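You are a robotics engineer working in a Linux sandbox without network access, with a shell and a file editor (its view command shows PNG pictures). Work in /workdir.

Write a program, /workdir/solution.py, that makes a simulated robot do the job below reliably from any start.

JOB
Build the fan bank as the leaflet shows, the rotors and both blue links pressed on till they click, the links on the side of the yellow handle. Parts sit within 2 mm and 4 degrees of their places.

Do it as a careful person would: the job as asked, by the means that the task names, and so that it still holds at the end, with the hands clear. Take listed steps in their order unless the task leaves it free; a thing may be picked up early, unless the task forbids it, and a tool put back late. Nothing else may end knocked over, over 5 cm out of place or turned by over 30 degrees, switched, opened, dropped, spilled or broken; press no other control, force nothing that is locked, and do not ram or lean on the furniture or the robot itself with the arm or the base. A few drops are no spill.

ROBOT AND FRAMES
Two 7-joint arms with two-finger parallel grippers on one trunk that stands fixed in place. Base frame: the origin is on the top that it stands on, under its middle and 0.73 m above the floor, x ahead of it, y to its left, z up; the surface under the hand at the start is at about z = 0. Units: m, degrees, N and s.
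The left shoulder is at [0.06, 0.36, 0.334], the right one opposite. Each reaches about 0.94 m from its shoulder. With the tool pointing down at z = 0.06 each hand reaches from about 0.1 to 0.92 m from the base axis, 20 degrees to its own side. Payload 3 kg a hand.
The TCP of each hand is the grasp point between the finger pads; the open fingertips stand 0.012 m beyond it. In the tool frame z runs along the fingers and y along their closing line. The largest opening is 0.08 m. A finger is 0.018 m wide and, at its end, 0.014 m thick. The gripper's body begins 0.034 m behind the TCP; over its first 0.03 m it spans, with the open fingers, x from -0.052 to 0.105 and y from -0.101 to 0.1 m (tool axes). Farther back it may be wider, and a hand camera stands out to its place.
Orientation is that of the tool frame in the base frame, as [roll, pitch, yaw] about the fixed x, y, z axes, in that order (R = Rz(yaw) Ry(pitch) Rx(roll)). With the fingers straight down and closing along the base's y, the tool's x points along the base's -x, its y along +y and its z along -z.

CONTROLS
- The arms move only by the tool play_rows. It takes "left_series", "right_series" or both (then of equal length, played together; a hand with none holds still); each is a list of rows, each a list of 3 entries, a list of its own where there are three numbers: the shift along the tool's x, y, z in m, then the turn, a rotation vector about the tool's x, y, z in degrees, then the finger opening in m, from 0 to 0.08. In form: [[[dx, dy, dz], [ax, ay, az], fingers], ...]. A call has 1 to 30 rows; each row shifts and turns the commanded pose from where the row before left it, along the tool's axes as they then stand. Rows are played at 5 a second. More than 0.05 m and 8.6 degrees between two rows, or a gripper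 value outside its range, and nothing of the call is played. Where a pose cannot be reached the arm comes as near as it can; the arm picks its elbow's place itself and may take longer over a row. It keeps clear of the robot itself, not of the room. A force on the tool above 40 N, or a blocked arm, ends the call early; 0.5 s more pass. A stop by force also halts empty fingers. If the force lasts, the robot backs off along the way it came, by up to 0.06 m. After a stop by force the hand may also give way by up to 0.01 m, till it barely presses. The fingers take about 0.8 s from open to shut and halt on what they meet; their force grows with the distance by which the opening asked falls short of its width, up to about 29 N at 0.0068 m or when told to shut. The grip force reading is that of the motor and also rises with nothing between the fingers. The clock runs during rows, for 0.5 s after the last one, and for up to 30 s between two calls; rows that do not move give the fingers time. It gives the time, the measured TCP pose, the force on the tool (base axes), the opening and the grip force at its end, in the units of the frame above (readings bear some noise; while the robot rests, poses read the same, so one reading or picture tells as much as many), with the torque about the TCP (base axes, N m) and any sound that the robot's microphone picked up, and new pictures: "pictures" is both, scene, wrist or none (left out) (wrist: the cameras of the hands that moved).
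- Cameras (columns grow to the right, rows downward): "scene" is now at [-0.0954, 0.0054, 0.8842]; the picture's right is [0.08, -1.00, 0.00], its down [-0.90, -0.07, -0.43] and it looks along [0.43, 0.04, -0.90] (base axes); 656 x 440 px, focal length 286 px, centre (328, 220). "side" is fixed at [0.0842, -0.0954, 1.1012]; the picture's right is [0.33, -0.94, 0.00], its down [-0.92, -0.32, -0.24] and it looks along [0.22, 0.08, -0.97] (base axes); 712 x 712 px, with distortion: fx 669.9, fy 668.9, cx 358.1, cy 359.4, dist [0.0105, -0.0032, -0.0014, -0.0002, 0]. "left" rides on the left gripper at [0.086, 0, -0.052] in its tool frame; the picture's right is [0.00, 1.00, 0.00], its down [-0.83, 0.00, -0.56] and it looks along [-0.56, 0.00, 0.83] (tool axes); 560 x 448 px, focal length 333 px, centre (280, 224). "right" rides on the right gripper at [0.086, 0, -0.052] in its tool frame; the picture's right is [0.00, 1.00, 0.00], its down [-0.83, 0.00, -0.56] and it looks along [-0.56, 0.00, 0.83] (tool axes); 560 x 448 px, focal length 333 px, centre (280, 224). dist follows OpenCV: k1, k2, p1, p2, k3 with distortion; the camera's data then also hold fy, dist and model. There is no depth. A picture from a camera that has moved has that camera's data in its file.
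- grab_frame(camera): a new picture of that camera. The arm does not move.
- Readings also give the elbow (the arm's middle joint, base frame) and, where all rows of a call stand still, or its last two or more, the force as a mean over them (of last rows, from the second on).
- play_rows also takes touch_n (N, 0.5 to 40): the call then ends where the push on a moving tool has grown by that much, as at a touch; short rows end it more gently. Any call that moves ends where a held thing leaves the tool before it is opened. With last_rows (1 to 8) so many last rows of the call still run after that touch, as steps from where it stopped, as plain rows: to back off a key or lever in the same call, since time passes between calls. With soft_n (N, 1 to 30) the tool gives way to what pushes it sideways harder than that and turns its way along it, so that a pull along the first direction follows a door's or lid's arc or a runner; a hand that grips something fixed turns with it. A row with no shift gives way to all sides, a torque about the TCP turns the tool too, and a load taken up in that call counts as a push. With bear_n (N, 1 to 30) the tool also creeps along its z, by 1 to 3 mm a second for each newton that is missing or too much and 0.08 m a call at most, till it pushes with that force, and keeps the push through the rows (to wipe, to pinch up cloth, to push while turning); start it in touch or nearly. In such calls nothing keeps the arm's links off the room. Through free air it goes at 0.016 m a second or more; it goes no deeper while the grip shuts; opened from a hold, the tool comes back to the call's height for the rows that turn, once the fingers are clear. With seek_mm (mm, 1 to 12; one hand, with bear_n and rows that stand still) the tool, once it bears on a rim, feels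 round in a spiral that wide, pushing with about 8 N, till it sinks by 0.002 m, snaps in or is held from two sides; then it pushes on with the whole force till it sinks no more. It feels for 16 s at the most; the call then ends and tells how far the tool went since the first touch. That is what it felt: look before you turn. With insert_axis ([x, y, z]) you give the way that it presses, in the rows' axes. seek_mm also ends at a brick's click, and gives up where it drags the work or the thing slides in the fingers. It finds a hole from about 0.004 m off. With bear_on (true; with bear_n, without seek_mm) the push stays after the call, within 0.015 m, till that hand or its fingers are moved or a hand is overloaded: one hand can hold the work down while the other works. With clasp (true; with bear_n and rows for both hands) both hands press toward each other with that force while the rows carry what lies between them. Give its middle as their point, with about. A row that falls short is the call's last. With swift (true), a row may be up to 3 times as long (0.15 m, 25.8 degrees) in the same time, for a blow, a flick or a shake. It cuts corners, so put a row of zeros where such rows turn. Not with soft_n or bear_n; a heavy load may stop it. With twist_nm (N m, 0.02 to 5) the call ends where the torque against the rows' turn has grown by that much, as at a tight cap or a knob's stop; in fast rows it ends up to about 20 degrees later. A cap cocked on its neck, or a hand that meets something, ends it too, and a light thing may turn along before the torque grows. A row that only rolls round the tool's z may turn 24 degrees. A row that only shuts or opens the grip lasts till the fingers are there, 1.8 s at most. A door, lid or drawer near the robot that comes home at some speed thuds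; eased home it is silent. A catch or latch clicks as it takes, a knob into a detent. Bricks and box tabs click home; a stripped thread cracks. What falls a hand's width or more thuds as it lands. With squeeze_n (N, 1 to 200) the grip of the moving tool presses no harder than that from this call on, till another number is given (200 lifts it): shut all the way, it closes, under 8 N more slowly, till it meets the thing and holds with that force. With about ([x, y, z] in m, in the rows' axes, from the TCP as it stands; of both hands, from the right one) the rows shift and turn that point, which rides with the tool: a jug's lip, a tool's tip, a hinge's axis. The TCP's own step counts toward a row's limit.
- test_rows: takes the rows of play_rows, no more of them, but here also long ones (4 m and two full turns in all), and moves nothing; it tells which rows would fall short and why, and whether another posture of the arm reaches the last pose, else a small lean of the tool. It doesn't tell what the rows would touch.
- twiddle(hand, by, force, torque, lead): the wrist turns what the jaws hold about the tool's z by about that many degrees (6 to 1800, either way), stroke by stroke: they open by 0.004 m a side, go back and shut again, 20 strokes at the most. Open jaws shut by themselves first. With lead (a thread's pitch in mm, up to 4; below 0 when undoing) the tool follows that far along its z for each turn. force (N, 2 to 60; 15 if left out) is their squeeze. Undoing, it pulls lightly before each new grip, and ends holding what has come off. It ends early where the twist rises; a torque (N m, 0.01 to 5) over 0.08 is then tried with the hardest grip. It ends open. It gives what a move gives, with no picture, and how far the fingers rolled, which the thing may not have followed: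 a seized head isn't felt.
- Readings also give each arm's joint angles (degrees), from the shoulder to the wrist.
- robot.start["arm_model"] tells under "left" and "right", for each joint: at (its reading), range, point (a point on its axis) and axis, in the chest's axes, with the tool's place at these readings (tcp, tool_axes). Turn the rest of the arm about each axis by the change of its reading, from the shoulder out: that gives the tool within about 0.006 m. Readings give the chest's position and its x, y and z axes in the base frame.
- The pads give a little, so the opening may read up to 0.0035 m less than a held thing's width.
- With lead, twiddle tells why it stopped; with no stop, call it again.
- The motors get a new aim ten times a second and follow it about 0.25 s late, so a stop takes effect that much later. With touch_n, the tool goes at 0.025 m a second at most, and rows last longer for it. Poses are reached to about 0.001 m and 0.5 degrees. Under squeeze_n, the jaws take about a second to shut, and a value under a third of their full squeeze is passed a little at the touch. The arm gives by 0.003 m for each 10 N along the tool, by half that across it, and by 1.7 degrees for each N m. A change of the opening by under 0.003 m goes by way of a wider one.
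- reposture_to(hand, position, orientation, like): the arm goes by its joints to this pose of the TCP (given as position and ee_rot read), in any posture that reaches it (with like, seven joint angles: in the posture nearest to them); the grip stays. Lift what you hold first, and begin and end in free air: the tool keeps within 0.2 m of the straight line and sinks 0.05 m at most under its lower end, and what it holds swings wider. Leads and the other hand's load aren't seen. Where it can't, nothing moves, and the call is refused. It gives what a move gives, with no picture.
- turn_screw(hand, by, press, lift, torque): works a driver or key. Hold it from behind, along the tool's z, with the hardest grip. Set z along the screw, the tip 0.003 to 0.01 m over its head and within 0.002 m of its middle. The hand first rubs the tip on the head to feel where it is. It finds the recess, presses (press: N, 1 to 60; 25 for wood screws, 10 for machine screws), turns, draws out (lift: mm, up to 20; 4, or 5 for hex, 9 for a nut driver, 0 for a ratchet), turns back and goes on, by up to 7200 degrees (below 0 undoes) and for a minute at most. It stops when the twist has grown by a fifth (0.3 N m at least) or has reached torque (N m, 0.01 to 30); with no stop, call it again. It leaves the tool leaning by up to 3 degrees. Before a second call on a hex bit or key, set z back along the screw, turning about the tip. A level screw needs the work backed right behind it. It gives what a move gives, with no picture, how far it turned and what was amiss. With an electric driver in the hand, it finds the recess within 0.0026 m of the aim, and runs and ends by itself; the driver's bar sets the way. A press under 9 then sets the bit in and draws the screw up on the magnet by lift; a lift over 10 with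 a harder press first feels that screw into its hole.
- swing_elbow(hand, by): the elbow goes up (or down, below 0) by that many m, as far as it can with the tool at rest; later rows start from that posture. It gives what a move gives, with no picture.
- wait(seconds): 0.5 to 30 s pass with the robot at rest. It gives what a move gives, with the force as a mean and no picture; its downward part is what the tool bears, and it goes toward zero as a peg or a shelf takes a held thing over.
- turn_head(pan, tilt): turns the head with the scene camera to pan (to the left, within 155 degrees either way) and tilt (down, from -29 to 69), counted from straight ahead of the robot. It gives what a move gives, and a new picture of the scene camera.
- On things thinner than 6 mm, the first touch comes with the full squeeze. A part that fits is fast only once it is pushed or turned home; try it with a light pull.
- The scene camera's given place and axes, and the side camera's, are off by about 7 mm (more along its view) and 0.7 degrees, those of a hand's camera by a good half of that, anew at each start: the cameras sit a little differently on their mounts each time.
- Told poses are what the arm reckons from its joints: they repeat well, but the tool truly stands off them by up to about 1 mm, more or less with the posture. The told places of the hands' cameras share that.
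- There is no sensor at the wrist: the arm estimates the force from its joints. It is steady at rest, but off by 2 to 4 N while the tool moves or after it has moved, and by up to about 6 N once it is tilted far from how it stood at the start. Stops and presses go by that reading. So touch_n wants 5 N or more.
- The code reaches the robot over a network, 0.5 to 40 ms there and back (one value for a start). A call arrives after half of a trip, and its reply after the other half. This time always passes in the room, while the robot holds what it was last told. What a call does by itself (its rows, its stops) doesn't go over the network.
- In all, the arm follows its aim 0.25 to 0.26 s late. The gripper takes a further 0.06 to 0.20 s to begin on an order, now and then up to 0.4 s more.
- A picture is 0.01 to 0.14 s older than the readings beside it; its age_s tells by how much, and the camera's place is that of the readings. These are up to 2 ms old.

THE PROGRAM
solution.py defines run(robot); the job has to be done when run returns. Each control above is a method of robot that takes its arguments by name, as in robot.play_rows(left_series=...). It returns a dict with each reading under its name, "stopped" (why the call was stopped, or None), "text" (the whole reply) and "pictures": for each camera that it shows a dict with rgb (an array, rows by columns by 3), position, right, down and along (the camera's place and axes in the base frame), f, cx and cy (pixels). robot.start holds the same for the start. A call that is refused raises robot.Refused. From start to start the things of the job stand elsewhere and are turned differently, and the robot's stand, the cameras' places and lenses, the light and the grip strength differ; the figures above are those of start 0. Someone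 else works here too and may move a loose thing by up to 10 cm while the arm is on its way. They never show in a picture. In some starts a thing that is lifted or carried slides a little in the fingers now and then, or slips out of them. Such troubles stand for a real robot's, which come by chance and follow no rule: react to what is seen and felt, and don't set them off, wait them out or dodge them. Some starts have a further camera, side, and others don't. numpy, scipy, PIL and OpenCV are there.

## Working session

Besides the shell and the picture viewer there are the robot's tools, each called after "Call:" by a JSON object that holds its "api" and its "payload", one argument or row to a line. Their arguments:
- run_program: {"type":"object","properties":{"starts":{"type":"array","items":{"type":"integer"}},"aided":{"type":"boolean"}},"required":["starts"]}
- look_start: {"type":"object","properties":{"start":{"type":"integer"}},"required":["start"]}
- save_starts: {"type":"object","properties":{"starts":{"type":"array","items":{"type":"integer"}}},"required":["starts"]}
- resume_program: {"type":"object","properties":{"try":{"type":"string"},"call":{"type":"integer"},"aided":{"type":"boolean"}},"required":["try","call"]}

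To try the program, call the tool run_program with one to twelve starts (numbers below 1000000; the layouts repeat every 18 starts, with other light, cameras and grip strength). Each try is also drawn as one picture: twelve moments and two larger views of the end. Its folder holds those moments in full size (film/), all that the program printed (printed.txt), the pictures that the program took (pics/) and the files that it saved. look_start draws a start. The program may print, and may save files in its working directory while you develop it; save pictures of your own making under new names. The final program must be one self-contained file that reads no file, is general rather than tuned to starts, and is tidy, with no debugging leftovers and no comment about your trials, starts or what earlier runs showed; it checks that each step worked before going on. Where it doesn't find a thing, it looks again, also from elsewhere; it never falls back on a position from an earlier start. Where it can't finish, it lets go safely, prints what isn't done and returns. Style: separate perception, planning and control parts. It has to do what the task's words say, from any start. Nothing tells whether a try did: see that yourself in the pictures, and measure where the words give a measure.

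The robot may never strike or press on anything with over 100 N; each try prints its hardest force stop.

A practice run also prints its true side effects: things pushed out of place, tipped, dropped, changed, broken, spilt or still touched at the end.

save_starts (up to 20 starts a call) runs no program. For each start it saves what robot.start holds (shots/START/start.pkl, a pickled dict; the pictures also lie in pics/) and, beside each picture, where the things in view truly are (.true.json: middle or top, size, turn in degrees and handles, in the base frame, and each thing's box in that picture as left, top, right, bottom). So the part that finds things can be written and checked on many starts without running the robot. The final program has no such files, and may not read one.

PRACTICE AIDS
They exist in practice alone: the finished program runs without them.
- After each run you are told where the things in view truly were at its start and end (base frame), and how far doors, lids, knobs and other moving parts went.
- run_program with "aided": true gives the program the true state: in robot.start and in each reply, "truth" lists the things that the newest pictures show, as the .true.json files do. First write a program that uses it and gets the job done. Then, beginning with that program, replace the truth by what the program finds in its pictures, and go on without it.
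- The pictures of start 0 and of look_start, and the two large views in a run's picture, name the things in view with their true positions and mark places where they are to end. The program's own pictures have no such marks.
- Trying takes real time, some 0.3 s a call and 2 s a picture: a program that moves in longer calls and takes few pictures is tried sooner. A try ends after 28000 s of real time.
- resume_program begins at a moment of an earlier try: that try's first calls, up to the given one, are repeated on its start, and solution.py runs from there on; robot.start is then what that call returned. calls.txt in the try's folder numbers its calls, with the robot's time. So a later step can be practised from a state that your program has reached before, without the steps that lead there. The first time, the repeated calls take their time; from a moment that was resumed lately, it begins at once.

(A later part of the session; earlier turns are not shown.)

```bash
cd /workdir && cat dev/p3_edges.py dev/p4_find.py
```

```text
# ======================================================================================
# Perception: pictures, and fitting the edges of a model to them
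# ======================================================================================

CHANNELS = {
    "light": lambda r, g, b: (r + g + b) / 3,
    "white": lambda r, g, b: np.minimum(r, b),
    "red": lambda r, g, b: r - 0.7 * g - 0.3 * b,
    "green": lambda r, g, b: g,
    "blue": lambda r, g, b: b - g,
    "yellow": lambda r, g, b: (r + g) / 2 - b,
    "gold": lambda r, g, b: np.minimum(r, 1.25 * g) - 1.5 * b,
    "pink": lambda r, g, b: (r + b) / 2 - g,
    "teal": lambda r, g, b: g - r,
}

# The first and last hue in degrees, and the least saturation.
COLOURS = {"teal": (155, 202, 0.22), "blue": (207, 250, 0.33), "yellow": (40, 65, 0.55), "red": (345, 381, 0.45)}


class View:
    """One picture with the pose of its camera and the bodies that block its sight."""

    def __init__(self, picture, camera=None, blockers=()):
        self.rgb = np.asarray(picture["rgb"])
        self.told = told_camera(picture)
        self.camera = camera or self.told
        self.focal = np.array([picture["f"], picture.get("fy", picture["f"])], float)
        self.centre = np.array([picture["cx"], picture["cy"]], float) - 0.5
        self.dist = np.array(picture.get("dist", np.zeros(5)), float)
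        self.blockers = list(blockers)
        self._channels = {}

    def blocked_by(self, blockers):
        """The same view with more bodies in its way, each a pose and a solid."""
        view = copy.copy(self)
        view.blockers = self.blockers + blockers
        return view

    def channel(self, name):
        if name not in self._channels:
            mixed = CHANNELS[name](*cv2.split(self.rgb.astype(np.float32)))
            self._channels[name] = cv2.GaussianBlur(mixed, (0, 0), 0.7)
        return self._channels[name]

    def mask(self, colour):
        first, last, least = COLOURS[colour]
        smooth = cv2.GaussianBlur(self.rgb.astype(np.float32) / 255, (0, 0), 0.8)
        hue, saturation, value = cv2.split(cv2.cvtColor(smooth, cv2.COLOR_RGB2HSV))
        return ((hue - first) % 360 < last - first) & (saturation > least) & (value > 0.1)

    def depth(self, points):
        return self.camera.inv()(points)[..., 2]

    def project(self, points, camera=None):
        local = (camera or self.camera).inv()(points)
        depth = np.maximum(local[..., 2], 1e-3)
        x, y = local[..., 0] / depth, local[..., 1] / depth
        if self.dist.any():
            k1, k2, p1, p2, k3 = self.dist
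            r2 = np.minimum(x * x + y * y, 2.0)
            gain = 1 + r2 * (k1 + r2 * (k2 + r2 * k3))
            x, y = (x * gain + 2 * p1 * x * y + p2 * (r2 + 2 * x * x),
                    y * gain + 2 * p2 * x * y + p1 * (r2 + 2 * y * y))
        return np.stack([x, y], -1) * self.focal + self.centre

    def rays(self, pixels):
        K = np.array([[self.focal[0], 0, self.centre[0]], [0, self.focal[1], self.centre[1]], [0, 0, 1]])
        flat = cv2.undistortPoints(np.asarray(pixels, float).reshape(-1, 1, 2), K, self.dist)[:, 0]
        return unit(np.c_[flat, np.ones(len(flat))] @ self.camera.R.T)

    def on_plane(self, pixels, z):
        rays = self.rays(pixels)
        return self.camera.p + rays * ((z - self.camera.p[2]) / np.minimum(rays[:, 2:], -1e-3))

    def sees(self, points, border=3.0):
        pixels = self.project(points)
        seen = np.all((pixels > border) & (pixels < np.array(self.rgb.shape[1::-1]) - 1 - border), 1)
        for pose, solid in self.blockers:
            back = pose.inv()
            seen &= ~solid.hides(back(self.camera.p), back(points), 1.0 * MM)
        return seen

    def sample(self, channel, pixels):
        return ndimage.map_coordinates(self.channel(channel), [pixels[..., 1], pixels[..., 0]],
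                                       order=1, mode="nearest")


def told_camera(picture):
    axes = np.stack([picture["right"], picture["down"], picture["along"]], 1)
    return Pose(picture["position"], Rotation.from_matrix(axes).as_matrix())


class Outline:
    """The outline of a convex cloud of model points, along which a colour channel steps.

    sign is 1 where the channel is higher inside, -1 where it is lower and 0 where either may hold.
    keep picks the stretches that can be trusted; behind lists solids of the same part that may hide it.
    """

    def __init__(self, vertices, channel, sign, keep=None, behind=(), spacing=3.0):
        self.vertices, self.channel, self.sign = vertices, channel, sign
        self.keep, self.behind, self.spacing = keep, behind, spacing

    def at(self, pose):
        """The same outline in a frame in which its part has this pose."""
        behind = [Solid(pose(solid.vertices)) for solid in self.behind]
        return Outline(pose(self.vertices), self.channel, self.sign, self.keep, behind, self.spacing)

    def trace(self, view, pose):
        """Visible points of the outline, in the part's frame, with their outward normals in the picture."""
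        world = pose(self.vertices)
        if view.depth(world).min() < 0.005:
            return np.zeros((0, 3)), np.zeros((0, 2))
        pixels = view.project(world)
        ring = cv2.convexHull(pixels.astype(np.float32), returnPoints=False)[:, 0]
        after = np.roll(ring, -1)
        sides = pixels[after] - pixels[ring]
        ends = np.r_[0, np.cumsum(np.linalg.norm(sides, axis=1))]
        count = int(np.clip(ends[-1] / self.spacing, 12, 200))
        at = (np.arange(count) + 0.5) * ends[-1] / count
        k = np.clip(np.searchsorted(ends, at) - 1, 0, len(ring) - 1)
        share = ((at - ends[k]) / np.maximum(ends[k + 1] - ends[k], 1e-9))[:, None]
        points = self.vertices[ring[k]] * (1 - share) + self.vertices[after[k]] * share
        normals = unit(sides[k][:, ::-1] * [1, -1])
        eye = pose.inv()(view.camera.p)
        seen = view.sees(pose(points))
        for solid in self.behind:
            seen &= ~solid.hides(eye, points, 0.5 * MM)
        if self.keep:
            seen &= self.keep(points)
        return points[seen], normals[seen]


def find_steps(view, outline, pixels, normals, reach):
    """Offset along each normal to the outline's colour step within reach, and how steep that step is."""
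    offsets = np.arange(-reach - 1.5, reach + 1.51, 0.5)
    lines = pixels[:, None] + normals[:, None] * offsets[:, None]
    across = normals[:, None, ::-1] * [1, -1]
    profile = sum(view.sample(outline.channel, lines + side * across) for side in (-0.7, 0, 0.7)) / 3
    slope = (profile[:, :-4] - profile[:, 4:]) / 2
    slope = slope * outline.sign if outline.sign else np.abs(slope)
    offsets = offsets[2:-2]
    inner = slope[:, 1:-1]
    peaks = np.where((inner >= slope[:, :-2]) & (inner >= slope[:, 2:]), inner, 0)
    best = (np.sqrt(np.maximum(peaks, 0)) / (1 + (offsets[1:-1] / reach) ** 2)).argmax(1)
    rows = np.arange(len(best))
    a, b, c = (slope[rows, best + i] for i in range(3))
    fine = np.clip(0.5 * (a - c) / np.minimum(a - 2 * b + c, -1e-6), -0.5, 0.5)
    return offsets[best + 1] + 0.5 * fine, peaks[rows, best]


class Matches:
    """Points of a model's outlines, each with the place in a picture where its edge was found."""

    def __init__(self, view, outlines, pose, reach):
        self.view = view
        parts = [(np.zeros((0, 3)), np.zeros((0, 2)), np.zeros((0, 2)), np.zeros(0))]
        for outline in outlines:
            points, normals = outline.trace(view, pose)
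            if len(points):
                pixels = view.project(pose(points))
                offset, steepness = find_steps(view, outline, pixels, normals, reach)
                parts.append((points, normals, pixels + normals * offset[:, None],
                              np.clip((steepness - 1.5) / 4.0, 0, 1)))
        self.points, self.normals, self.found, self.weights = map(np.concatenate, zip(*parts))

    def misses(self, pose, camera=None):
        """By how many pixels each point misses its edge."""
        return dot(self.view.project(pose(self.points), camera) - self.found, self.normals)


class Fit:
    """A model's pose with the share of its visible outlines that the picture bears out."""

    def __init__(self, view, outlines, pose):
        matches = Matches(view, outlines, pose, 2)
        self.pose = pose
        self.support = np.sqrt(matches.weights) * np.exp(-(matches.misses(pose) / 1.1) ** 2)
        self.share = self.support.sum() / max(len(self.support), 40)
        self.good = self.share > 0.55


def spread(shift, height, tilt, yaw):
    """How far a guess may be off: sideways and up in mm, in tilt and yaw in degrees."""
    return np.r_[np.array([shift, shift, height]) * MM, np.radians([tilt, tilt, yaw])]


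def robust_step(misses, weights, drift, doubt, reach):
    """The change of the unknowns that brings misses(change) near zero, leaving out stray edges.

    drift is how far the unknowns have come from their guess, and doubt how far that guess may be off.
    """
    count = len(doubt)
    base = misses(np.zeros(count))
    J = np.stack([(misses(1e-5 * e) - base) / 1e-5 for e in np.eye(count)], 1)
    prior, step = np.diag(1 / doubt ** 2), np.zeros(count)
    for cut in np.array([1.5, 1.0, 0.7, 0.6]) * reach:
        trust = weights * np.maximum(1 - ((base + J @ step) / cut) ** 2, 0) ** 2
        step = -np.linalg.solve(J.T @ (J * trust[:, None]) + prior, J.T @ (trust * base) + prior @ drift)
    return step


def fit_model(view, outlines, guess, doubt, reaches=(8, 5, 3, 2, 2), start=None):
    """Pull a model's outlines onto the picture's edges, looking for them so many pixels away in each round."""
    pose = start or guess
    for reach in reaches:
        matches = Matches(view, outlines, pose, reach)
        pose = pose.nudged(robust_step(lambda step: matches.misses(pose.nudged(step)), matches.weights,
                                       guess.step_to(pose), doubt, reach))
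    return Fit(view, outlines, pose)


def best_fit(view, outlines, guesses, doubt):
    """Fit from many guesses, going on with the better ones after each stage."""
    field = [(guess, None) for guess in guesses]
    for reaches in ((10, 6), (5, 3), (3, 2, 2)):
        field = [(guess, fit_model(view, outlines, guess, doubt, reaches, fit and fit.pose)) for guess, fit in field]
        field = sorted(field, key=lambda entry: -entry[1].share)[:max(3, len(field) // 3)]
    return field[0][1]
# ======================================================================================
# Perception: what the things look like
# ======================================================================================

def patches(mask):
    """The middles and the areas in pixels of a mask's patches."""
    _, _, stats, middles = cv2.connectedComponentsWithStats(mask.astype(np.uint8), connectivity=4)
    return middles[1:], stats[1:, cv2.CC_STAT_AREA]


def by_colour(colour, least, most):
    """A finder of the pixels amid patches of that colour, with an area between these in square mm."""
    def find(view, _table):
        return [pixel for pixel, area in zip(*patches(view.mask(colour)))
                if least < area * (view.depth(view.on_plane([pixel], 0.025)[0]) / view.focal[0] / MM) ** 2 < most]
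    return find


def by_ring(channel, radius, height, cell, least):
    """A finder of the pixels amid level rings at about that height, across which the channel rises outward.

    It looks at the table from straight above, in cells that many mm wide, and lets the edges vote.
    """
    cells = round(radius / cell)
    span = np.arange(-cells - 4, cells + 5)
    across = np.stack(np.meshgrid(span, span, indexing="ij"), -1)
    ring = np.exp(-((np.linalg.norm(across, axis=-1) - radius / cell) / 1.5) ** 2)
    kernel = np.float32(unit(across) * (ring / ring.sum())[..., None])

    def find(view, table):
        xs, ys = np.meshgrid(*(np.arange(*bounds, cell) for bounds in table.bounds[:2]), indexing="ij")
        grid = table.pose(np.stack([xs, ys, np.full(xs.shape, height - BOARD_TOP)], -1) * MM)
        pixels = np.float32(view.project(grid))
        flat = cv2.remap(view.channel(channel), pixels, None, cv2.INTER_LINEAR, borderMode=cv2.BORDER_REPLICATE)
        slope = np.stack(np.gradient(cv2.GaussianBlur(flat, (0, 0), 1.0)), -1)
        slope /= np.linalg.norm(slope, axis=-1, keepdims=True) + 3.0
        votes = sum(cv2.filter2D(slope[..., k], -1, kernel[..., k]) for k in (0, 1))
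        peaks = (votes > least) & (votes == ndimage.maximum_filter(votes, 2 * cells))
        return pixels[peaks][np.argsort(-votes[peaks])[:8]]
    return find


class Look:
    """How a kind of part shows in pictures.

    The finder gives pixels where its point mark may be. It may rest in any of the attitudes, turned by any of the
    yaws; doubt tells how far such a guess may be off. solids are the bodies with which it hides other things.
    """

    def __init__(self, outlines, solids, finder, mark, yaws, doubt, attitudes=(np.eye(3),)):
        self.outlines, self.solids = outlines, solids
        self.finder, self.mark = finder, np.array(mark) * MM
        self.yaws, self.doubt, self.attitudes = yaws, doubt, attitudes


def filter_look():
    plate, handle = Solid(FILTER.boxes[0].corners()), Solid(bevelled(FILTER.boxes[1], 0.9))
    outlines = [Outline(plate.vertices, "green", -1, behind=[handle], spacing=6),
                Outline(handle.vertices, "yellow", 1, behind=[Solid(plate.vertices + 2 * MM * X)], spacing=4)]
    outlines += [Outline(circle(2.5, 0, at), "light", -1, behind=[handle], spacing=1.5) for at in PINS]
    return Look(outlines, [plate, handle], by_colour("yellow", 200, 2500), (-54, 0, 8),
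                range(0, 360, 15), spread(6, 3, 2, 8))


def housing_look():
    top = np.vstack([circle(3, 0, (x, y), 16) for x in (-43, 43) for y in (-43, 43)])
    outlines = [Outline(top, "white", 1), Outline(circle(43.75, 0, n=72), "white", -1),
                Outline(lathe([(12, -21), (12, -13), (9.7, -10)], n=36), "red", 1)]
    outlines += [Outline(circle(2.15, 0, at), "white", -1, spacing=1.5) for at in HOLES]
    return Look(outlines, [Solid(HOUSING.points())], by_ring("white", 43.75, 35, 2.0, 0.27), (0, 0, 0),
                range(0, 90, 15), spread(5, 6, 8, 10))


def rotor_look():
    outlines = [Outline(circle(11.15, 0, n=48), "pink", -1, spacing=1.5),
                Outline(lathe([(15.2, 0), (16, -0.8)], n=48), "light", 0)]
    solids = [Solid(lathe([(16, 0), (16, -20)])), Solid(lathe([(42, -8), (42, -20)]))]
    return Look(outlines, solids, by_ring("pink", 11.15, 32, 1.2, 0.36), (0, 0, 0), (0,), spread(5, 1.5, 2, 0.01))


def link_look():
    body = Solid(bevelled(LINK.boxes[0], 0.8))
    pins = [Solid(lathe([(1.5, 0), (1.5, -4.5), (0.6, -6.7)], (x, 0), 12)) for x in (-LINK_PIN, LINK_PIN)]
    outlines = [Outline(body.vertices, "blue", 1, behind=pins, spacing=1.5)]
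    outlines += [Outline(pin.vertices, "gold", 1, behind=[body], spacing=1.5) for pin in pins]
    return Look(outlines, [Solid(LINK.points())], by_colour("blue", 60, 750), (0, 0, 6.5), range(0, 360, 30),
                spread(3, 0.6, 1.5, 15), attitudes=(np.eye(3), turn(X, 90), turn(X, 180), turn(Y, 90)))


LOOKS = {FILTER: filter_look(), HOUSING: housing_look(), ROTOR: rotor_look(), LINK: link_look()}

BOARD_OUTLINES = [Outline(corners(*BOARD.bounds[:2], (0,)), "teal", 1)]
LEAFLET_OUTLINES = [Outline(LEAFLET.pose(corners((0,), *LEAFLET.bounds[1:])), "white", 1)]
PIN_OUTLINES = [Outline(lathe([(1.9, 0), (1.9, 11.5), (1.05, 14.5)], at, 16), "red", 1, spacing=2,
                        keep=lambda points: points[:, 2] > 3.5 * MM) for at in PINS]
STAND_OUTLINES = [Outline(corners((x - 2, x + 2), (-8, 8), (-9, 0)), "teal", -1, spacing=2) for x in (-11, 0, 11)]
LEAFLET_SOLID = Solid(LEAFLET.corners())
LIP_SOLID = Solid(corners((49, 54), (-152, 152), (0, 15)))


def blockers_of(*parts):
    return [(part.pose, solid) for part in parts for solid in LOOKS[part.kind].solids]


def finger_blockers(tool, opening):
    half = opening / MM / 2
    return [(tool, Solid(np.vstack([corners((-9.5, 9.5), (side * (half - 1), side * (half + 15)), (-7, 12)),
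                                    corners((-11, 11), (side * (half + 10), side * (half + 28)), (-37,))])))
            for side in (-1, 1)]


# ======================================================================================
# Perception: finding and measuring the things
# ======================================================================================

def find_bench(view):
    """The board and the leaflet behind it in a picture of the whole table, or None."""
    teal = ndimage.binary_opening(view.mask("teal"), iterations=2)
    if teal.sum() < 500:
        return None
    points = view.on_plane(np.argwhere(teal)[:, ::-1], BOARD_TOP * MM)
    (x, y), (width, height), yaw = cv2.minAreaRect(np.float32(points[:, :2]))
    rough = level((x, y, BOARD_TOP * MM), wrap(yaw + 90 * (width > height), 180))
    sideways = [Pose(y * MM * Y) for y in range(-120, 121, 20)]
    board = best_fit(view, BOARD_OUTLINES, [rough @ shift for shift in sideways], spread(30, 10, 0.7, 3))
    guesses = [board.pose @ LEAFLET_ON_BOARD @ shift.shifted(x * MM * X) for x in (0, 30) for shift in sideways]
    leaflet = best_fit(view, LEAFLET_OUTLINES, guesses, spread(20, 2, 0.5, 5))
    if min(board.share, leaflet.share) < 0.4:
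        return None
    return Bench(board.pose, board.pose.inv() @ leaflet.pose)


def find_pins(view, carrier):
    """The carrier's pose by its pins, from a guess that may be some centimetres off, or None."""
    middles, areas = patches(view.mask("red"))
    middles = middles[(areas > 8) & (areas < 900)]
    pins = carrier(np.c_[PINS, np.full(len(PINS), 7)] * MM)
    expected = view.project(pins)[view.sees(pins)]
    shifts = (middles[:, None] - expected).reshape(-1, 2)
    shifts = shifts[np.linalg.norm(shifts, axis=1) < 60]
    if len(shifts) == 0:
        return None
    apart = np.linalg.norm(shifts[:, None, None] + expected[:, None] - middles, axis=-1).min(2)
    shifts = shifts[np.argsort(np.minimum(apart, 10).sum(1))[:6]] / view.focal * view.depth(carrier.p)
    fit = best_fit(view, PIN_OUTLINES, [carrier.shifted(view.camera.R[:, :2] @ shift) for shift in shifts],
                   spread(15, 15, 2, 3))
    return fit.pose if fit.good else None


def calibrate(sightings, carrier):
    """A hand camera's mount and the carrier's pose, from views of the pins and the pose found in each."""
    matches = [Matches(view, PIN_OUTLINES, pose, 2) for view, pose in sightings]
    weights = np.concatenate([match.weights for match in matches])
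    doubt = np.r_[spread(30, 0.03, 0.02, 0.1), spread(1, 1, 0.2, 0.2)]
    found = np.zeros(12)

    def misses(step):
        pose, mount = carrier.nudged((found + step)[:6]), Pose().nudged((found + step)[6:])
        return np.concatenate([match.misses(pose, match.view.told @ mount) for match in matches])

    for reach in (200, 40, 10, 6, 6):
        found += robust_step(misses, weights, found, doubt, reach)
    return Pose().nudged(found[6:]), carrier.nudged(found[:6])


def resting_guesses(view, pixel, kind, floors):
    """The poses in which a part rests on one of the floors and shows its mark at the pixel."""
    look = LOOKS[kind]
    for floor, attitude, yaw in itertools.product(floors, look.attitudes, look.yaws):
        R = turn(Z, yaw) @ attitude
        height = floor - ((kind.points() - look.mark) @ R[2]).min()
        yield Pose(view.on_plane([pixel], height)[0] - R @ look.mark, R)


def spot(view, kind, bench):
    """The parts of one kind that a picture shows on the table, other than those that are fitted."""
    look, parts = LOOKS[kind], []
    table = TABLE.at(bench.board)
    view = view.blocked_by([(bench.leaflet, LEAFLET_SOLID)])
    radius = 0.7 * np.linalg.norm(kind.points() - look.mark, axis=1).max() / MM
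    for pixel in look.finder(view, table):
        point = view.on_plane([pixel], 0.025)
        if Obstacles([table]).distance(point)[0] < 0.03 and view.sees(point)[0]:
            guesses = resting_guesses(view, pixel, kind, bench.floors_near(point[0], radius))
            fit = best_fit(view, look.outlines, guesses, look.doubt)
            part = Part(kind, fit.pose)
            if fit.good and not any(part.is_like(other) for other in parts + list(bench.fitted.values())):
                parts.append(part)
    return parts


def take_stock(view, bench):
    """Bring the list of loose parts up to date with a wide picture."""
    for kind in KINDS:
        if bench.open_seats(kind):
            seen = spot(view, kind, bench)
            gone = [part for part in bench.loose_of(kind) if any(part.is_like(other) for other in seen)
                    or view.sees(part.pose(kind.points()), border=10).all()]
            bench.loose = [part for part in bench.loose if part not in gone] + seen


def measure(view, part):
    """The pose of a part that lies about where it was last seen, or None."""
    look = LOOKS[part.kind]
    guesses = [part.pose] + [part.pose.shifted(shift) for shift in circle(5, 0, n=6)]
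    fit = best_fit(view, look.outlines, guesses, look.doubt)
    return fit.pose if fit.good else None


def measure_hold(view, tool, load):
    """The pose of a held part in the tool's frame, or None. It may have slid along the pads or turned on them."""
    outlines = LOOKS[load.kind].outlines
    fit = fit_model(view, outlines, tool @ load.pose, spread(1, 1, 1.5, 1.5))
    if fit.share < 0.7:
        pivot = Pose(6 * MM * Z)
        slides = [pivot @ Pose((x * MM, 0, z * MM), turn(Y, angle)) @ pivot.inv()
                  for x in (-4, 0, 4) for z in (-2, 1.5, 5) for angle in (-16, -8, 0, 8, 16)]
        slid = best_fit(view, outlines, [tool @ slide @ load.pose for slide in slides], spread(2, 2, 3, 1.5))
        if slid.share > fit.share + 0.06:
            fit = slid
    return tool.inv() @ fit.pose if fit.good else None


def measure_carrier(view, bench, guess, doubt):
    """The carrier's pose by the free pins and the fitted housings, or None where too little of them shows."""
    fitted = {key: Part(key[0], guess @ key[0].seats[key[1]]) for key in bench.fitted}
    outlines = [pin for k, pin in enumerate(PIN_OUTLINES) if (HOUSING, k // len(HOLES)) not in fitted]
    housings = [Solid(HOUSING.seats[index](HOUSING.points())) for kind, index in fitted if kind is HOUSING]
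    outlines = [Outline(pin.vertices, pin.channel, pin.sign, pin.keep, housings, pin.spacing) for pin in outlines]
    outlines += [outline.at(HOUSING.seats[index]) for kind, index in fitted if kind is HOUSING
                 for outline in LOOKS[HOUSING].outlines]
    blockers = [(guess, LIP_SOLID)] + blockers_of(*(part for part in fitted.values() if part.kind is not HOUSING))
    fit = fit_model(view.blocked_by(blockers), outlines, guess, doubt, (6, 4, 3, 2, 2))
    return fit.pose if fit.good else None


def measure_stand(view, guess, doubt):
    fit = fit_model(view, STAND_OUTLINES, guess, doubt, (6, 4, 3, 2, 2))
    return fit.pose if fit.good else None
```

```bash
cd /workdir && cat dev/p5_arm.py dev/p6_plan.py
```

```text
# ======================================================================================
# Planning: the arm's kinematics and shape
# ======================================================================================

def angle_about(axis, u, v):
    """The angle about the axis that takes u to v."""
    return np.arctan2(dot(np.cross(u, v), axis), dot(u, v) - dot(u, axis) * dot(v, axis))


def angles_for_dot(axis, u, v, value):
    """Both angles by which u turns about the axis till its dot product with v is value (nan if none)."""
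    along = dot(u, axis) * dot(v, axis)
    a, b = dot(u, v) - along, dot(np.cross(axis, u), v)
    with np.errstate(invalid="ignore", divide="ignore"):
        half = np.arccos((value - along) / np.hypot(a, b))
    return np.arctan2(b, a) + half, np.arctan2(b, a) - half


# Balls that cover each link: (joint at whose point it is measured, x, y, z, radius) in mm, with the arm
# upright at zero readings, x ahead and y toward the other arm.
LINK_BALLS = [
    [(1, 0, 0, -160, 66), (1, 0, -15, -100, 66), (1, 0, -25, 0, 66), (1, 0, -75, 0, 62)],
    [(1, 0, 25, 0, 66), (1, 0, 75, 0, 62), (1, 0, 25, 90, 66), (1, 0, 0, 160, 64)],
    [(2, 0, 0, -90, 64), (2, 40, 30, -45, 62), (3, 0, 60, 0, 60), (3, 0, 20, 0, 60)],
    [(3, 0, -20, 0, 60), (3, 0, -60, 0, 60), (3, -45, -30, 45, 62), (3, -82, 0, 95, 64)],
    [(4, 0, 0, -220, 64), (4, 0, 45, -170, 55), (4, 0, 80, -120, 45), (4, 0, 88, -65, 46), (4, 0, 75, 0, 58)],
    [(4, 0, 0, 0, 56), (4, -45, 0, 0, 56), (4, -88, 0, -40, 52), (4, -88, 0, 20, 54)],
    [(6, 0, 0, -30, 54), (6, 0, 62, -35, 30), (6, 0, -62, -35, 30), (6, -55, 0, -28, 18)],
]


class Chain:
    """Forward and closed-form inverse kinematics of one arm, and the balls that cover it."""

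    def __init__(self, model, chest):
        self.at, self.range = np.radians(model["at"]), np.radians(model["range"])
        self.point = chest(model["point"])
        self.axis = unit(np.array(model["axis"]) @ chest.R.T)
        self.tool = chest @ Pose(model["tcp"], Rotation.from_matrix(np.array(model["tool_axes"]).T).as_matrix())
        upright = self.frames(np.zeros((1, 7)))
        joints = [R[0] @ p + t[0] for p, (R, t) in zip(self.point, upright)]
        inward = np.array([1, -np.sign(joints[0][1]), 1]) * MM
        self.balls = [(np.array([joints[b[0]] + inward * b[1:4] for b in link]) - t[0]) @ R[0]
                      for link, (R, t) in zip(LINK_BALLS, upright)]
        self.radii = np.array([b[4] for link in LINK_BALLS for b in link]) * MM
        self.link_of = np.array([k for k, link in enumerate(LINK_BALLS) for _ in link])

    def frames(self, q):
        """For each link, the rotations and shifts that take it from the model's posture to the postures q."""
        R, t, out = np.eye(3), np.zeros(3), []
        for k in range(7):
            step = spin(self.axis[k], q[:, k] - self.at[k])
            t = t + apply(R, self.point[k] - step @ self.point[k])
            R = R @ step
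            out.append((R, t))
        return out

    def tool_of(self, frames):
        R, t = frames[-1]
        return R @ self.tool.p + t, R @ self.tool.R

    def balls_of(self, frames):
        return np.concatenate([b @ R.transpose(0, 2, 1) + t[:, None] for b, (R, t) in zip(self.balls, frames)], 1)

    def pose(self, q):
        p, R = self.tool_of(self.frames(q[None]))
        return Pose(p[0], R[0])

    def jacobian(self, frames):
        tcp, _ = self.tool_of(frames)
        axes = np.stack([R @ a for a, (R, _) in zip(self.axis, frames)], 1)
        points = np.stack([R @ p + t for p, (R, t) in zip(self.point, frames)], 1)
        return np.concatenate([np.cross(axes, tcp[:, None] - points), axes], 2).transpose(0, 2, 1)

    def track(self, q, pose):
        """Follow a nearby pose with the least motion of the joints; gives postures, their frames and misses."""
        for _ in range(3):
            frames = self.frames(q)
            p, R = self.tool_of(frames)
            error = np.c_[pose.p - p, 0.5 * np.cross(R, pose.R, axis=-2).sum(-1)]
            if np.abs(error).max() < 1e-4:
                break
            J = self.jacobian(frames)
            pull = np.linalg.solve(J @ J.transpose(0, 2, 1) + 1e-5 * np.eye(6), error[..., None])
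            q = q + np.clip((J.transpose(0, 2, 1) @ pull)[..., 0], -0.4, 0.4)
        return q, frames, np.linalg.norm(error, axis=1)

    def margins(self, q):
        """How far each joint is from its nearer end, in degrees."""
        return np.degrees(np.minimum(q - self.range[:, 0], self.range[:, 1] - q))

    def postures(self, pose, step=3.0):
        """The postures that reach the pose, for readings of the last joint that many degrees apart."""
        a, P = self.axis, self.point
        d7 = np.arange(*self.range[6], np.radians(step)) - self.at[6]
        G7 = pose.R @ self.tool.R.T
        G6 = G7 @ spin(a[6], -d7)
        wrist = pose.p + G7 @ (P[6] - self.tool.p) + G6 @ (P[5] - P[6]) - P[1]
        fore, upper = P[5] - P[3], P[1] - P[3]
        wrist_in_6 = apply(G6.transpose(0, 2, 1), wrist)
        found = []
        for d4 in angles_for_dot(a[3], fore, upper, (fore @ fore + upper @ upper - dot(wrist, wrist)) / 2):
            R4 = spin(a[3], d4)
            wrist_in_4 = apply(R4.transpose(0, 2, 1), R4 @ fore - upper)
            for d6 in angles_for_dot(a[5], wrist_in_6, a[4], wrist_in_4 @ a[4]):
                R6 = spin(a[5], d6)
                d5 = angle_about(a[4], apply(R6, wrist_in_6), wrist_in_4)
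                G3 = G6 @ (R4 @ spin(a[4], d5) @ R6).transpose(0, 2, 1)
                for d2 in angles_for_dot(a[1], a[2], a[0], G3 @ a[2] @ a[0]):
                    R2 = spin(a[1], d2)
                    d1 = angle_about(a[0], R2 @ a[2], G3 @ a[2])
                    R3 = (spin(a[0], d1) @ R2).transpose(0, 2, 1) @ G3
                    found.append(np.stack([d1, d2, angle_about(a[2], a[1], R3 @ a[1]), d4, d5, d6, d7], 1))
        middle = self.range.mean(1)
        q = wrap(np.concatenate(found) + self.at - middle, 2 * np.pi) + middle
        q = q[np.isfinite(q).all(1)]
        return q[self.margins(q).min(1) > 0]
# ======================================================================================
# Planning: postures and routes that keep clear of things
# ======================================================================================

TRAVEL_FLOOR = 0.064             # nothing that travels comes lower than this
HOVER_FLOOR = 0.076              # the lowest point of a hovering hand and its load
ARM_GAP = 0.018                  # the least distance from the room and from the robot itself
PARKED = np.radians([0, -48, 0, 118, 0, 110, 0])

MAST = [Box((0, 0), (0, 0), (0, 60), 55), Box((-80, 80), (-25, 25), (70, 115)),
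        Box((0, 0), (0, 0), (0, 760), 25, Pose((-0.014, 0, 0.104), turn(Y, -11.6))),
        Box((-170, -110), (0, 0), (880, 900), 90)]
ARM_FOOT = [Box((-120, 30), (-55, 55), (-334, -334), 42), Box((-70, 0), (0, 0), (-334, -240), 72)]


CAMERA_PLACE = np.array([86, 0, -52]) * MM
CAMERA_SIGHT = unit([-0.56, 0, 0.83])


def finger_points(opening):
    """Points on the outside of both fingers, in the tool's frame."""
    half = opening / MM / 2
    rings = [((0, 7, 14), FINGER_REACH), ((0, 15), 3), ((0, 16), -6), ((10, 22), -20)]
    return np.array([(x, side * (half + y), z) for side in (-1, 1) for ys, z in rings for y in ys
                     for x in (-FINGER_HALF, 0, FINGER_HALF)]) * MM


# Balls that cover the gripper's body, the box on its back and the camera: x, y, z and radius in mm.
HAND_BALLS = np.array([(0, y, z, 20) for y in range(-84, 85, 21) for z in (-53, -87)]
                      + [(x, y, z, 1) for x, z in ((-52, -45), (-52, -85), (96, -49), (112, -75))
                         for y in (-17, 0, 17)]
                      + [(92, 0, -70, 20), (55, 0, -85, 14)]) * MM


class Hand:
    """The balls that cover a hand with its fingers so far apart, and the points of the load that it holds."""

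    def __init__(self, opening, load=np.zeros((0, 3))):
        fingers = finger_points(opening)
        self.points = np.vstack([HAND_BALLS[:, :3], fingers, load])
        self.radii = np.r_[HAND_BALLS[:, 3], np.zeros(len(fingers) + len(load))]
        self.body, self.fingers = slice(len(HAND_BALLS)), slice(len(HAND_BALLS), len(HAND_BALLS) + len(fingers))

    def hover(self, tool):
        """The tool raised till all of the hand and its load is over everything on the bench."""
        return tool.raised(max(HOVER_FLOOR - (tool(self.points)[:, 2] - self.radii).min(), 0.0))


def hinge(value, enough):
    """0 where the value is enough, rising to 1 where it is 0."""
    return np.maximum(1 - value / enough, 0) ** 2


class Planner:
    """Plans for one arm while the other one is parked."""

    def __init__(self, chain, other):
        self.chain = chain
        self.shunned = []
        self.random = np.random.default_rng(0)
        self.foot = Obstacles([box.at(Pose(chain.point[1])) for box in ARM_FOOT])
        self.robot = MAST + [box.at(Pose(other.point[1])) for box in ARM_FOOT]
        self.other, self.room = other, None

    def set_room(self, things, q=PARKED):
        """Take note of the large things in the room and of the other arm's posture."""
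        frames = self.other.frames(q[None])
        balls = [Box((0, 0), (0, 0), (0, 0), radius / MM, Pose(p))
                 for p, radius in zip(self.other.balls_of(frames)[0], self.other.radii)]
        hand = Box((-40, 100), (-90, 90), (-95, 0), 15, self.other.pose(q))
        self.room = Obstacles(things + self.robot + balls + [hand])

    def arm_gaps(self, frames, hand):
        """How far the arm keeps from the room and itself, and its hand from the arm."""
        chain = self.chain
        balls, link = chain.balls_of(frames), chain.link_of
        p, R = chain.tool_of(frames)
        body = hand.points[::2] @ R.transpose(0, 2, 1) + p[:, None]

        def between(a, a_radii, b, b_radii):
            return (np.linalg.norm(a[:, :, None] - b[:, None], axis=-1) - a_radii[:, None] - b_radii).min((1, 2))

        wrist, trunk, arm = link >= 5, link <= 2, link <= 4
        return np.min([(self.room.distance(balls) - chain.radii).min(1),
                       (balls[:, link >= 3, 2] - chain.radii[link >= 3]).min(1) - TRAVEL_FLOOR + ARM_GAP,
                       (self.foot.distance(balls[:, link >= 4]) - chain.radii[link >= 4]).min(1),
                       between(balls[:, wrist], chain.radii[wrist], balls[:, trunk], chain.radii[trunk]),
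                       between(balls[:, link == 4], chain.radii[link == 4], balls[:, link == 0],
                               chain.radii[link == 0]),
                       between(body, hand.radii[::2], balls[:, arm], chain.radii[arm])], 0)

    def hand_gaps(self, points, hand):
        return (np.minimum(self.room.distance(points), self.foot.distance(points)) - hand.radii).min(-1)

    def travel_gaps(self, q, hand):
        """The least distance from anything in the postures q, counted so that ARM_GAP is just enough."""
        frames = self.chain.frames(q)
        p, R = self.chain.tool_of(frames)
        points = hand.points @ R.transpose(0, 2, 1) + p[:, None]
        return np.min([self.arm_gaps(frames, hand), self.hand_gaps(points, hand),
                       (points[..., 2] - hand.radii).min(1) - TRAVEL_FLOOR + ARM_GAP,
                       self.chain.margins(q).min(1) * 0.02], 0)

    def strain(self, q):
        """How awkward the postures are: near the ends of joints, twisted, or like one that has failed."""
        cost = 3 * hinge(self.chain.margins(q), np.array([20, 20, 20, 9, 20, 14, 30])).sum(1)
        cost += 0.25 * q[:, 2] ** 2 + 0.12 * q[:, 4] ** 2 + 0.05 * q[:, 0] ** 2 + 0.04 * q[:, 6] ** 2
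        for failed in self.shunned:
            cost += 8 * hinge(np.linalg.norm(q - failed, axis=1), 0.7)
        return cost

    def stroke(self, low, hand, things, near):
        """The cost and the hover posture of the best straight way down to the tool pose low."""
        heights = np.linspace(0, hand.hover(low).p[2] - low.p[2], 7)
        points = low(hand.points) + np.r_[0, 3 * MM, heights[1::2], heights[-1]][:, None, None] * Z
        room = self.hand_gaps(points, hand).min()
        body = (things.distance(points[:, hand.body]) - hand.radii[hand.body]).min()
        fingers = things.distance(points[:, hand.fingers]).min(1)
        if room < 6 * MM or body < 2 * MM or fingers.min() < 0.3 * MM:
            return np.inf, None
        cost = 2 * hinge(room, 0.03) + hinge(body, 0.012) + 3 * hinge(fingers[1:].min(), 3.5 * MM)
        q = self.chain.postures(low, step=4.0)
        if len(q) == 0:
            return np.inf, None
        q = first = q[np.argsort(self.strain(q))[:48:2]]
        strain, margin, gap = np.zeros(len(q)), np.full(len(q), np.inf), np.full(len(q), np.inf)
        for step, height in enumerate(heights):
            q, frames, miss = self.chain.track(q, low.raised(height))
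            strain = np.maximum(strain, self.strain(q))
            margin = np.minimum(margin, np.where(miss < MM, self.chain.margins(q).min(1), -1))
            if step % 3 == 0:
                gap = np.minimum(gap, self.arm_gaps(frames, hand))
        cost = cost + strain + 3 * hinge(gap - ARM_GAP, 0.04) + 0.8 * ((q - first) ** 2).sum(1)
        cost += 0.1 * np.linalg.norm(q - near, axis=1)
        cost[(margin < 1.5) | (gap < ARM_GAP)] = np.inf
        return cost.min(), q[cost.argmin()]

    def perch(self, tool, hand, near):
        """The cost and the best posture for a tool pose in free air."""
        q = self.chain.postures(tool, step=4.0)
        if len(q) == 0:
            return np.inf, None
        q = q[np.argsort(self.strain(q))[:48:2]]
        gap = self.travel_gaps(q, hand)
        cost = self.strain(q) + 3 * hinge(gap - ARM_GAP, 0.04) + 0.1 * np.linalg.norm(q - near, axis=1)
        cost[gap < ARM_GAP] = np.inf
        return cost.min(), q[cost.argmin()]

    def outlook(self, point, distance, hand, near, yaws=ALL_ROUND, leans=(34, 17)):
        """The cost and the best posture for a look at the point from that distance; the first lean is preferred."""
        best = np.inf, None
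        for yaw, lean in itertools.product(yaws, leans):
            R = tool_turn(yaw, lean)
            tool = Pose(point - R @ (CAMERA_PLACE + distance * CAMERA_SIGHT), R)
            cost, q = self.perch(hand.hover(tool), hand, near)
            best = min(best, (cost + abs(lean - leans[0]) / 50, q), key=lambda option: option[0])
        return best

    def route(self, start, goal, hand):
        """Postures that lead from start to goal by straight moves of the joints, or None."""
        need = min(ARM_GAP, self.travel_gaps(np.array([start, goal]), hand).min() - 2 * MM)

        def worst(a, b):
            q = np.linspace(a, b, 3 + int(np.abs(b - a).max() / np.radians(2.5)))
            gaps = self.travel_gaps(q, hand)
            return q[gaps.argmin()] if gaps.min() < need else None

        def repair(a, b, depth, scatter):
            tight = worst(a, b)
            if tight is None or depth == 0:
                return [b] if tight is None else None
            q = tight + self.random.normal(size=(120, 7)) * np.geomspace(0.04, scatter, 120)[:, None]
            gaps = self.travel_gaps(q, hand)
            via = q[np.argmin(np.linalg.norm(q - tight, axis=1) - 30 * np.minimum(gaps, ARM_GAP + 0.015))]
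            before = repair(a, via, depth - 1, scatter)
            after = before and repair(via, b, depth - 1, scatter)
            return after and before + after

        for scatter in (0.3, 0.5, 0.8):
            way = repair(start, goal, 4, scatter)
            if way:
                return way
        before = repair(start, PARKED, 4, 0.5)
        after = before and repair(PARKED, goal, 4, 0.5)
        return after and before + after


# ======================================================================================
# Planning: how to take a part and where to bring it
# ======================================================================================

LEANS = (0, 10, -10, 20, -20, 28, -28)
SKIM = 0.9                       # mm between the fingertips and what a flat part lies on
STAND_TILT = 13.0                # a link that is let go on a stand with this tilt settles upright
SPOTS = [(x, y) for y in (-290, -340, 290, 340) for x in (20, -50, 90)]


class Grip:
    """A way to hold a part: the tool's pose in the part's frame, the width there and the opening to come with."""

    def __init__(self, tool, width, opening, bias):
        self.tool, self.width, self.opening, self.bias = tool, width, opening, bias


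class Goal:
    """A pose to bring a part to, given in a frame that can be measured anew.

    place is "seat", "stand" or "spot", and the last entry metres of the way down are guided.
    """

    def __init__(self, place, frame, local, entry, index=None, bias=0.0):
        self.place, self.frame, self.local, self.entry = place, frame, local, entry
        self.index, self.bias = index, bias

    @property
    def pose(self):
        return self.frame @ self.local


class Move:
    """A planned move of a part: by which arm, with what grip, from what hover posture and to which goals."""

    def __init__(self, cost=np.inf, arm=None, grip=None, posture=None, goals=()):
        self.cost, self.arm, self.grip, self.posture, self.goals = cost, arm, grip, posture, goals


def lean_bias(lean):
    return (lean / 25) ** 2


def upright_grips(kind):
    """Grips from above; a link may also be taken higher up or with less room, to get by its neighbours."""
    x, y, floor = kind.grip
    lifts, narrowings = ((0, 3, 5.5), (0, 5)) if kind is LINK else ((0,), (0,))
    return [Grip(grip_at(x, y, floor + lift, yaw, lean), kind.width, kind.opening - narrowing * MM,
                 lean_bias(lean) + 0.15 * lift + 0.1 * narrowing)
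            for yaw, lean, lift, narrowing in itertools.product(kind.grip_yaws, LEANS, lifts, narrowings)]


def slanted_grips():
    """Grips on the ends of a lying link, slanted toward its pins so far that the hand can stand it up."""
    lying = Pose(R=turn(X, 90))
    return [Grip(lying.inv() @ grip_at(0, -back, SKIM - 4.5, yaw, lean), LINK.width, LINK.opening - narrowing * MM,
                 bias + 0.1 * narrowing)
            for back, yaw, lean, bias in ((11.6, 270, 45, 0.0), (11.0, 90, -32, 0.5)) for narrowing in (0, 5)]


def any_grips(pose):
    """Grips from above along each level axis of a link in any attitude."""
    grips = []
    for k, axis in enumerate(pose.R.T):
        if abs(axis[2]) < 0.5:
            frame = level(pose(6.5 * MM * Z), heading(axis))
            points = (frame.inv() @ pose)(LINK.points()) / MM
            low, high = points.min(0), points.max(0)
            floor = max(low[2] + SKIM, points[:8, 2].max() - 9)
            width = (high[0] - low[0]) * MM
            for yaw, lean, aside, room in itertools.product((90, 270), (0, 15, -15, 28, -28), (0, 5, -5), (11, 6)):
                tool = pose.inv() @ frame @ grip_at((low[0] + high[0]) / 2, aside, floor, yaw, lean)
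                grips.append(Grip(tool, width, width + room * MM,
                                  lean_bias(lean) + 0.7 * k + 0.1 * abs(aside) + 0.1 * (11 - room)))
    return grips


def seat_goals(bench, part):
    """The next open seat, or the one that the part is on already, with each turn that fits."""
    kind = part.kind
    index = min(bench.open_seats(kind), key=lambda k: part.pose.gap_to(bench.seat(kind, k))[0] > 0.03)
    return [Goal("seat", bench.carrier, kind.seats[index] @ level((0, 0, 0), yaw), kind.entry, index)
            for yaw in kind.turns]


def stand_goals(bench, part):
    tilted = Pose(4.5 * MM * np.sin(np.radians(STAND_TILT)) * Z, turn(X, STAND_TILT))
    stands = [bench.board @ stand for stand in STANDS]
    return [Goal("stand", stand, level((0, 0, 0), yaw) @ tilted, LINK.entry) for stand in stands for yaw in (0, 180)
            if all(other is part or other.pose.gap_to(stand)[0] > 0.025 for other in bench.loose)]


def spot_goals(bench, part, attitude):
    """Free spots on the board on which the part could lie in this attitude, turned in any way."""
    things, points = bench.small_things(but=part), part.kind.points()
    goals = []
    for (x, y), yaw in itertools.product(SPOTS, range(0, 360, 45)):
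        R = turn(Z, yaw) @ attitude
        goal = Goal("spot", bench.board, Pose((x * MM, y * MM, -(points @ R[2]).min()), R), 0.0)
        around = goal.pose.p * [1, 1, 0] + np.vstack([circle(k * np.abs(points).max() / MM, BOARD_TOP + 5, n=16)
                                                      for k in (0, 0.8, 1.6)])
        if things.distance(around).min() > 4.9 * MM:
            goals.append(goal)
    return goals


def choose_goal(planner, bench, part, grip, goals, near, bound=np.inf, known=None):
    """The cost, the goal and its hover posture that are best for a part in this grip, if under the bound."""
    hand = Hand(grip.opening, grip.tool.inv()(part.kind.points()))
    best, known = (bound, None, None), {} if known is None else known
    for goal in goals:
        if goal.bias < best[0]:
            low = goal.pose @ grip.tool
            key = (grip.opening, *(low.p.round(4) + 0.0), *(low.R.round(2).flatten() + 0.0))
            if key not in known:
                known[key] = planner.stroke(low, hand, bench.small_things(part, goal.pose.p), near)
            cost, q = known[key]
            if goal.bias + cost < best[0]:
                best = goal.bias + cost, goal, q
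    return best


def choose_move(arms, bench, part, grips, goals, failed=()):
    """The best move of a part. arms maps each arm to its bias; failed lists tool poses that did not work."""
    things, best = bench.small_things(part, part.pose.p), Move()
    known = {arm: {} for arm in arms}
    for grip, arm in sorted(itertools.product(grips, arms), key=lambda pair: pair[0].bias + arms[pair[1]]):
        low = part.pose @ grip.tool
        cost = grip.bias + arms[arm] + 1.5 * sum(np.all(np.less(low.gap_to(tool), (3 * MM, 8))) for tool in failed)
        if cost + 0.4 < best.cost:
            taking, q = arm.planner.stroke(low, Hand(grip.opening), things, arm.joints)
            if cost + taking + 0.2 < best.cost:
                putting, goal, _ = choose_goal(arm.planner, bench, part, grip, goals, q,
                                               best.cost - cost - taking, known[arm])
                if goal:
                    best = Move(cost + taking + putting, arm, grip, q, goals)
    return best


def plan_move(arms, bench, part, failed=()):
    """The part's next move: to its seat or, for a link that does not stand upright, a step toward that."""
    if part.kind is not LINK or part.pose.tilt < 30:
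        return choose_move(arms, bench, part, upright_grips(part.kind), seat_goals(bench, part), failed)
    if abs(part.pose.R[2, 1]) < 0.85:
        along = part.pose.R[:, 0 if abs(part.pose.R[2, 0]) < 0.5 else 1]
        tipped = turn(X, 45) @ turn(Z, -heading(along)) @ part.pose.R
        return choose_move(arms, bench, part, any_grips(part.pose), spot_goals(bench, part, tipped)[:16], failed)
    if part.pose.R[2, 1] < 0:
        part.pose = part.pose @ level((0, 0, 0), 180)
    stands = stand_goals(bench, part)
    direct = choose_move(arms, bench, part, slanted_grips(), stands, failed)
    if direct.cost < 4.0:
        return direct
    others, spots = copy.copy(bench), spot_goals(bench, part, turn(X, 90))[:32]
    others.loose = [other for other in bench.loose if other is not part]
    for goal in spots:
        goal.bias = 1.0 + choose_move(arms, others, Part(LINK, goal.pose), slanted_grips()[:1], stands).cost
    spots = sorted(spots, key=lambda goal: goal.bias)[:4]
    detour = choose_move(arms, bench, part, any_grips(part.pose), spots, failed)
    return min(direct, detour, key=lambda move: move.cost)
```

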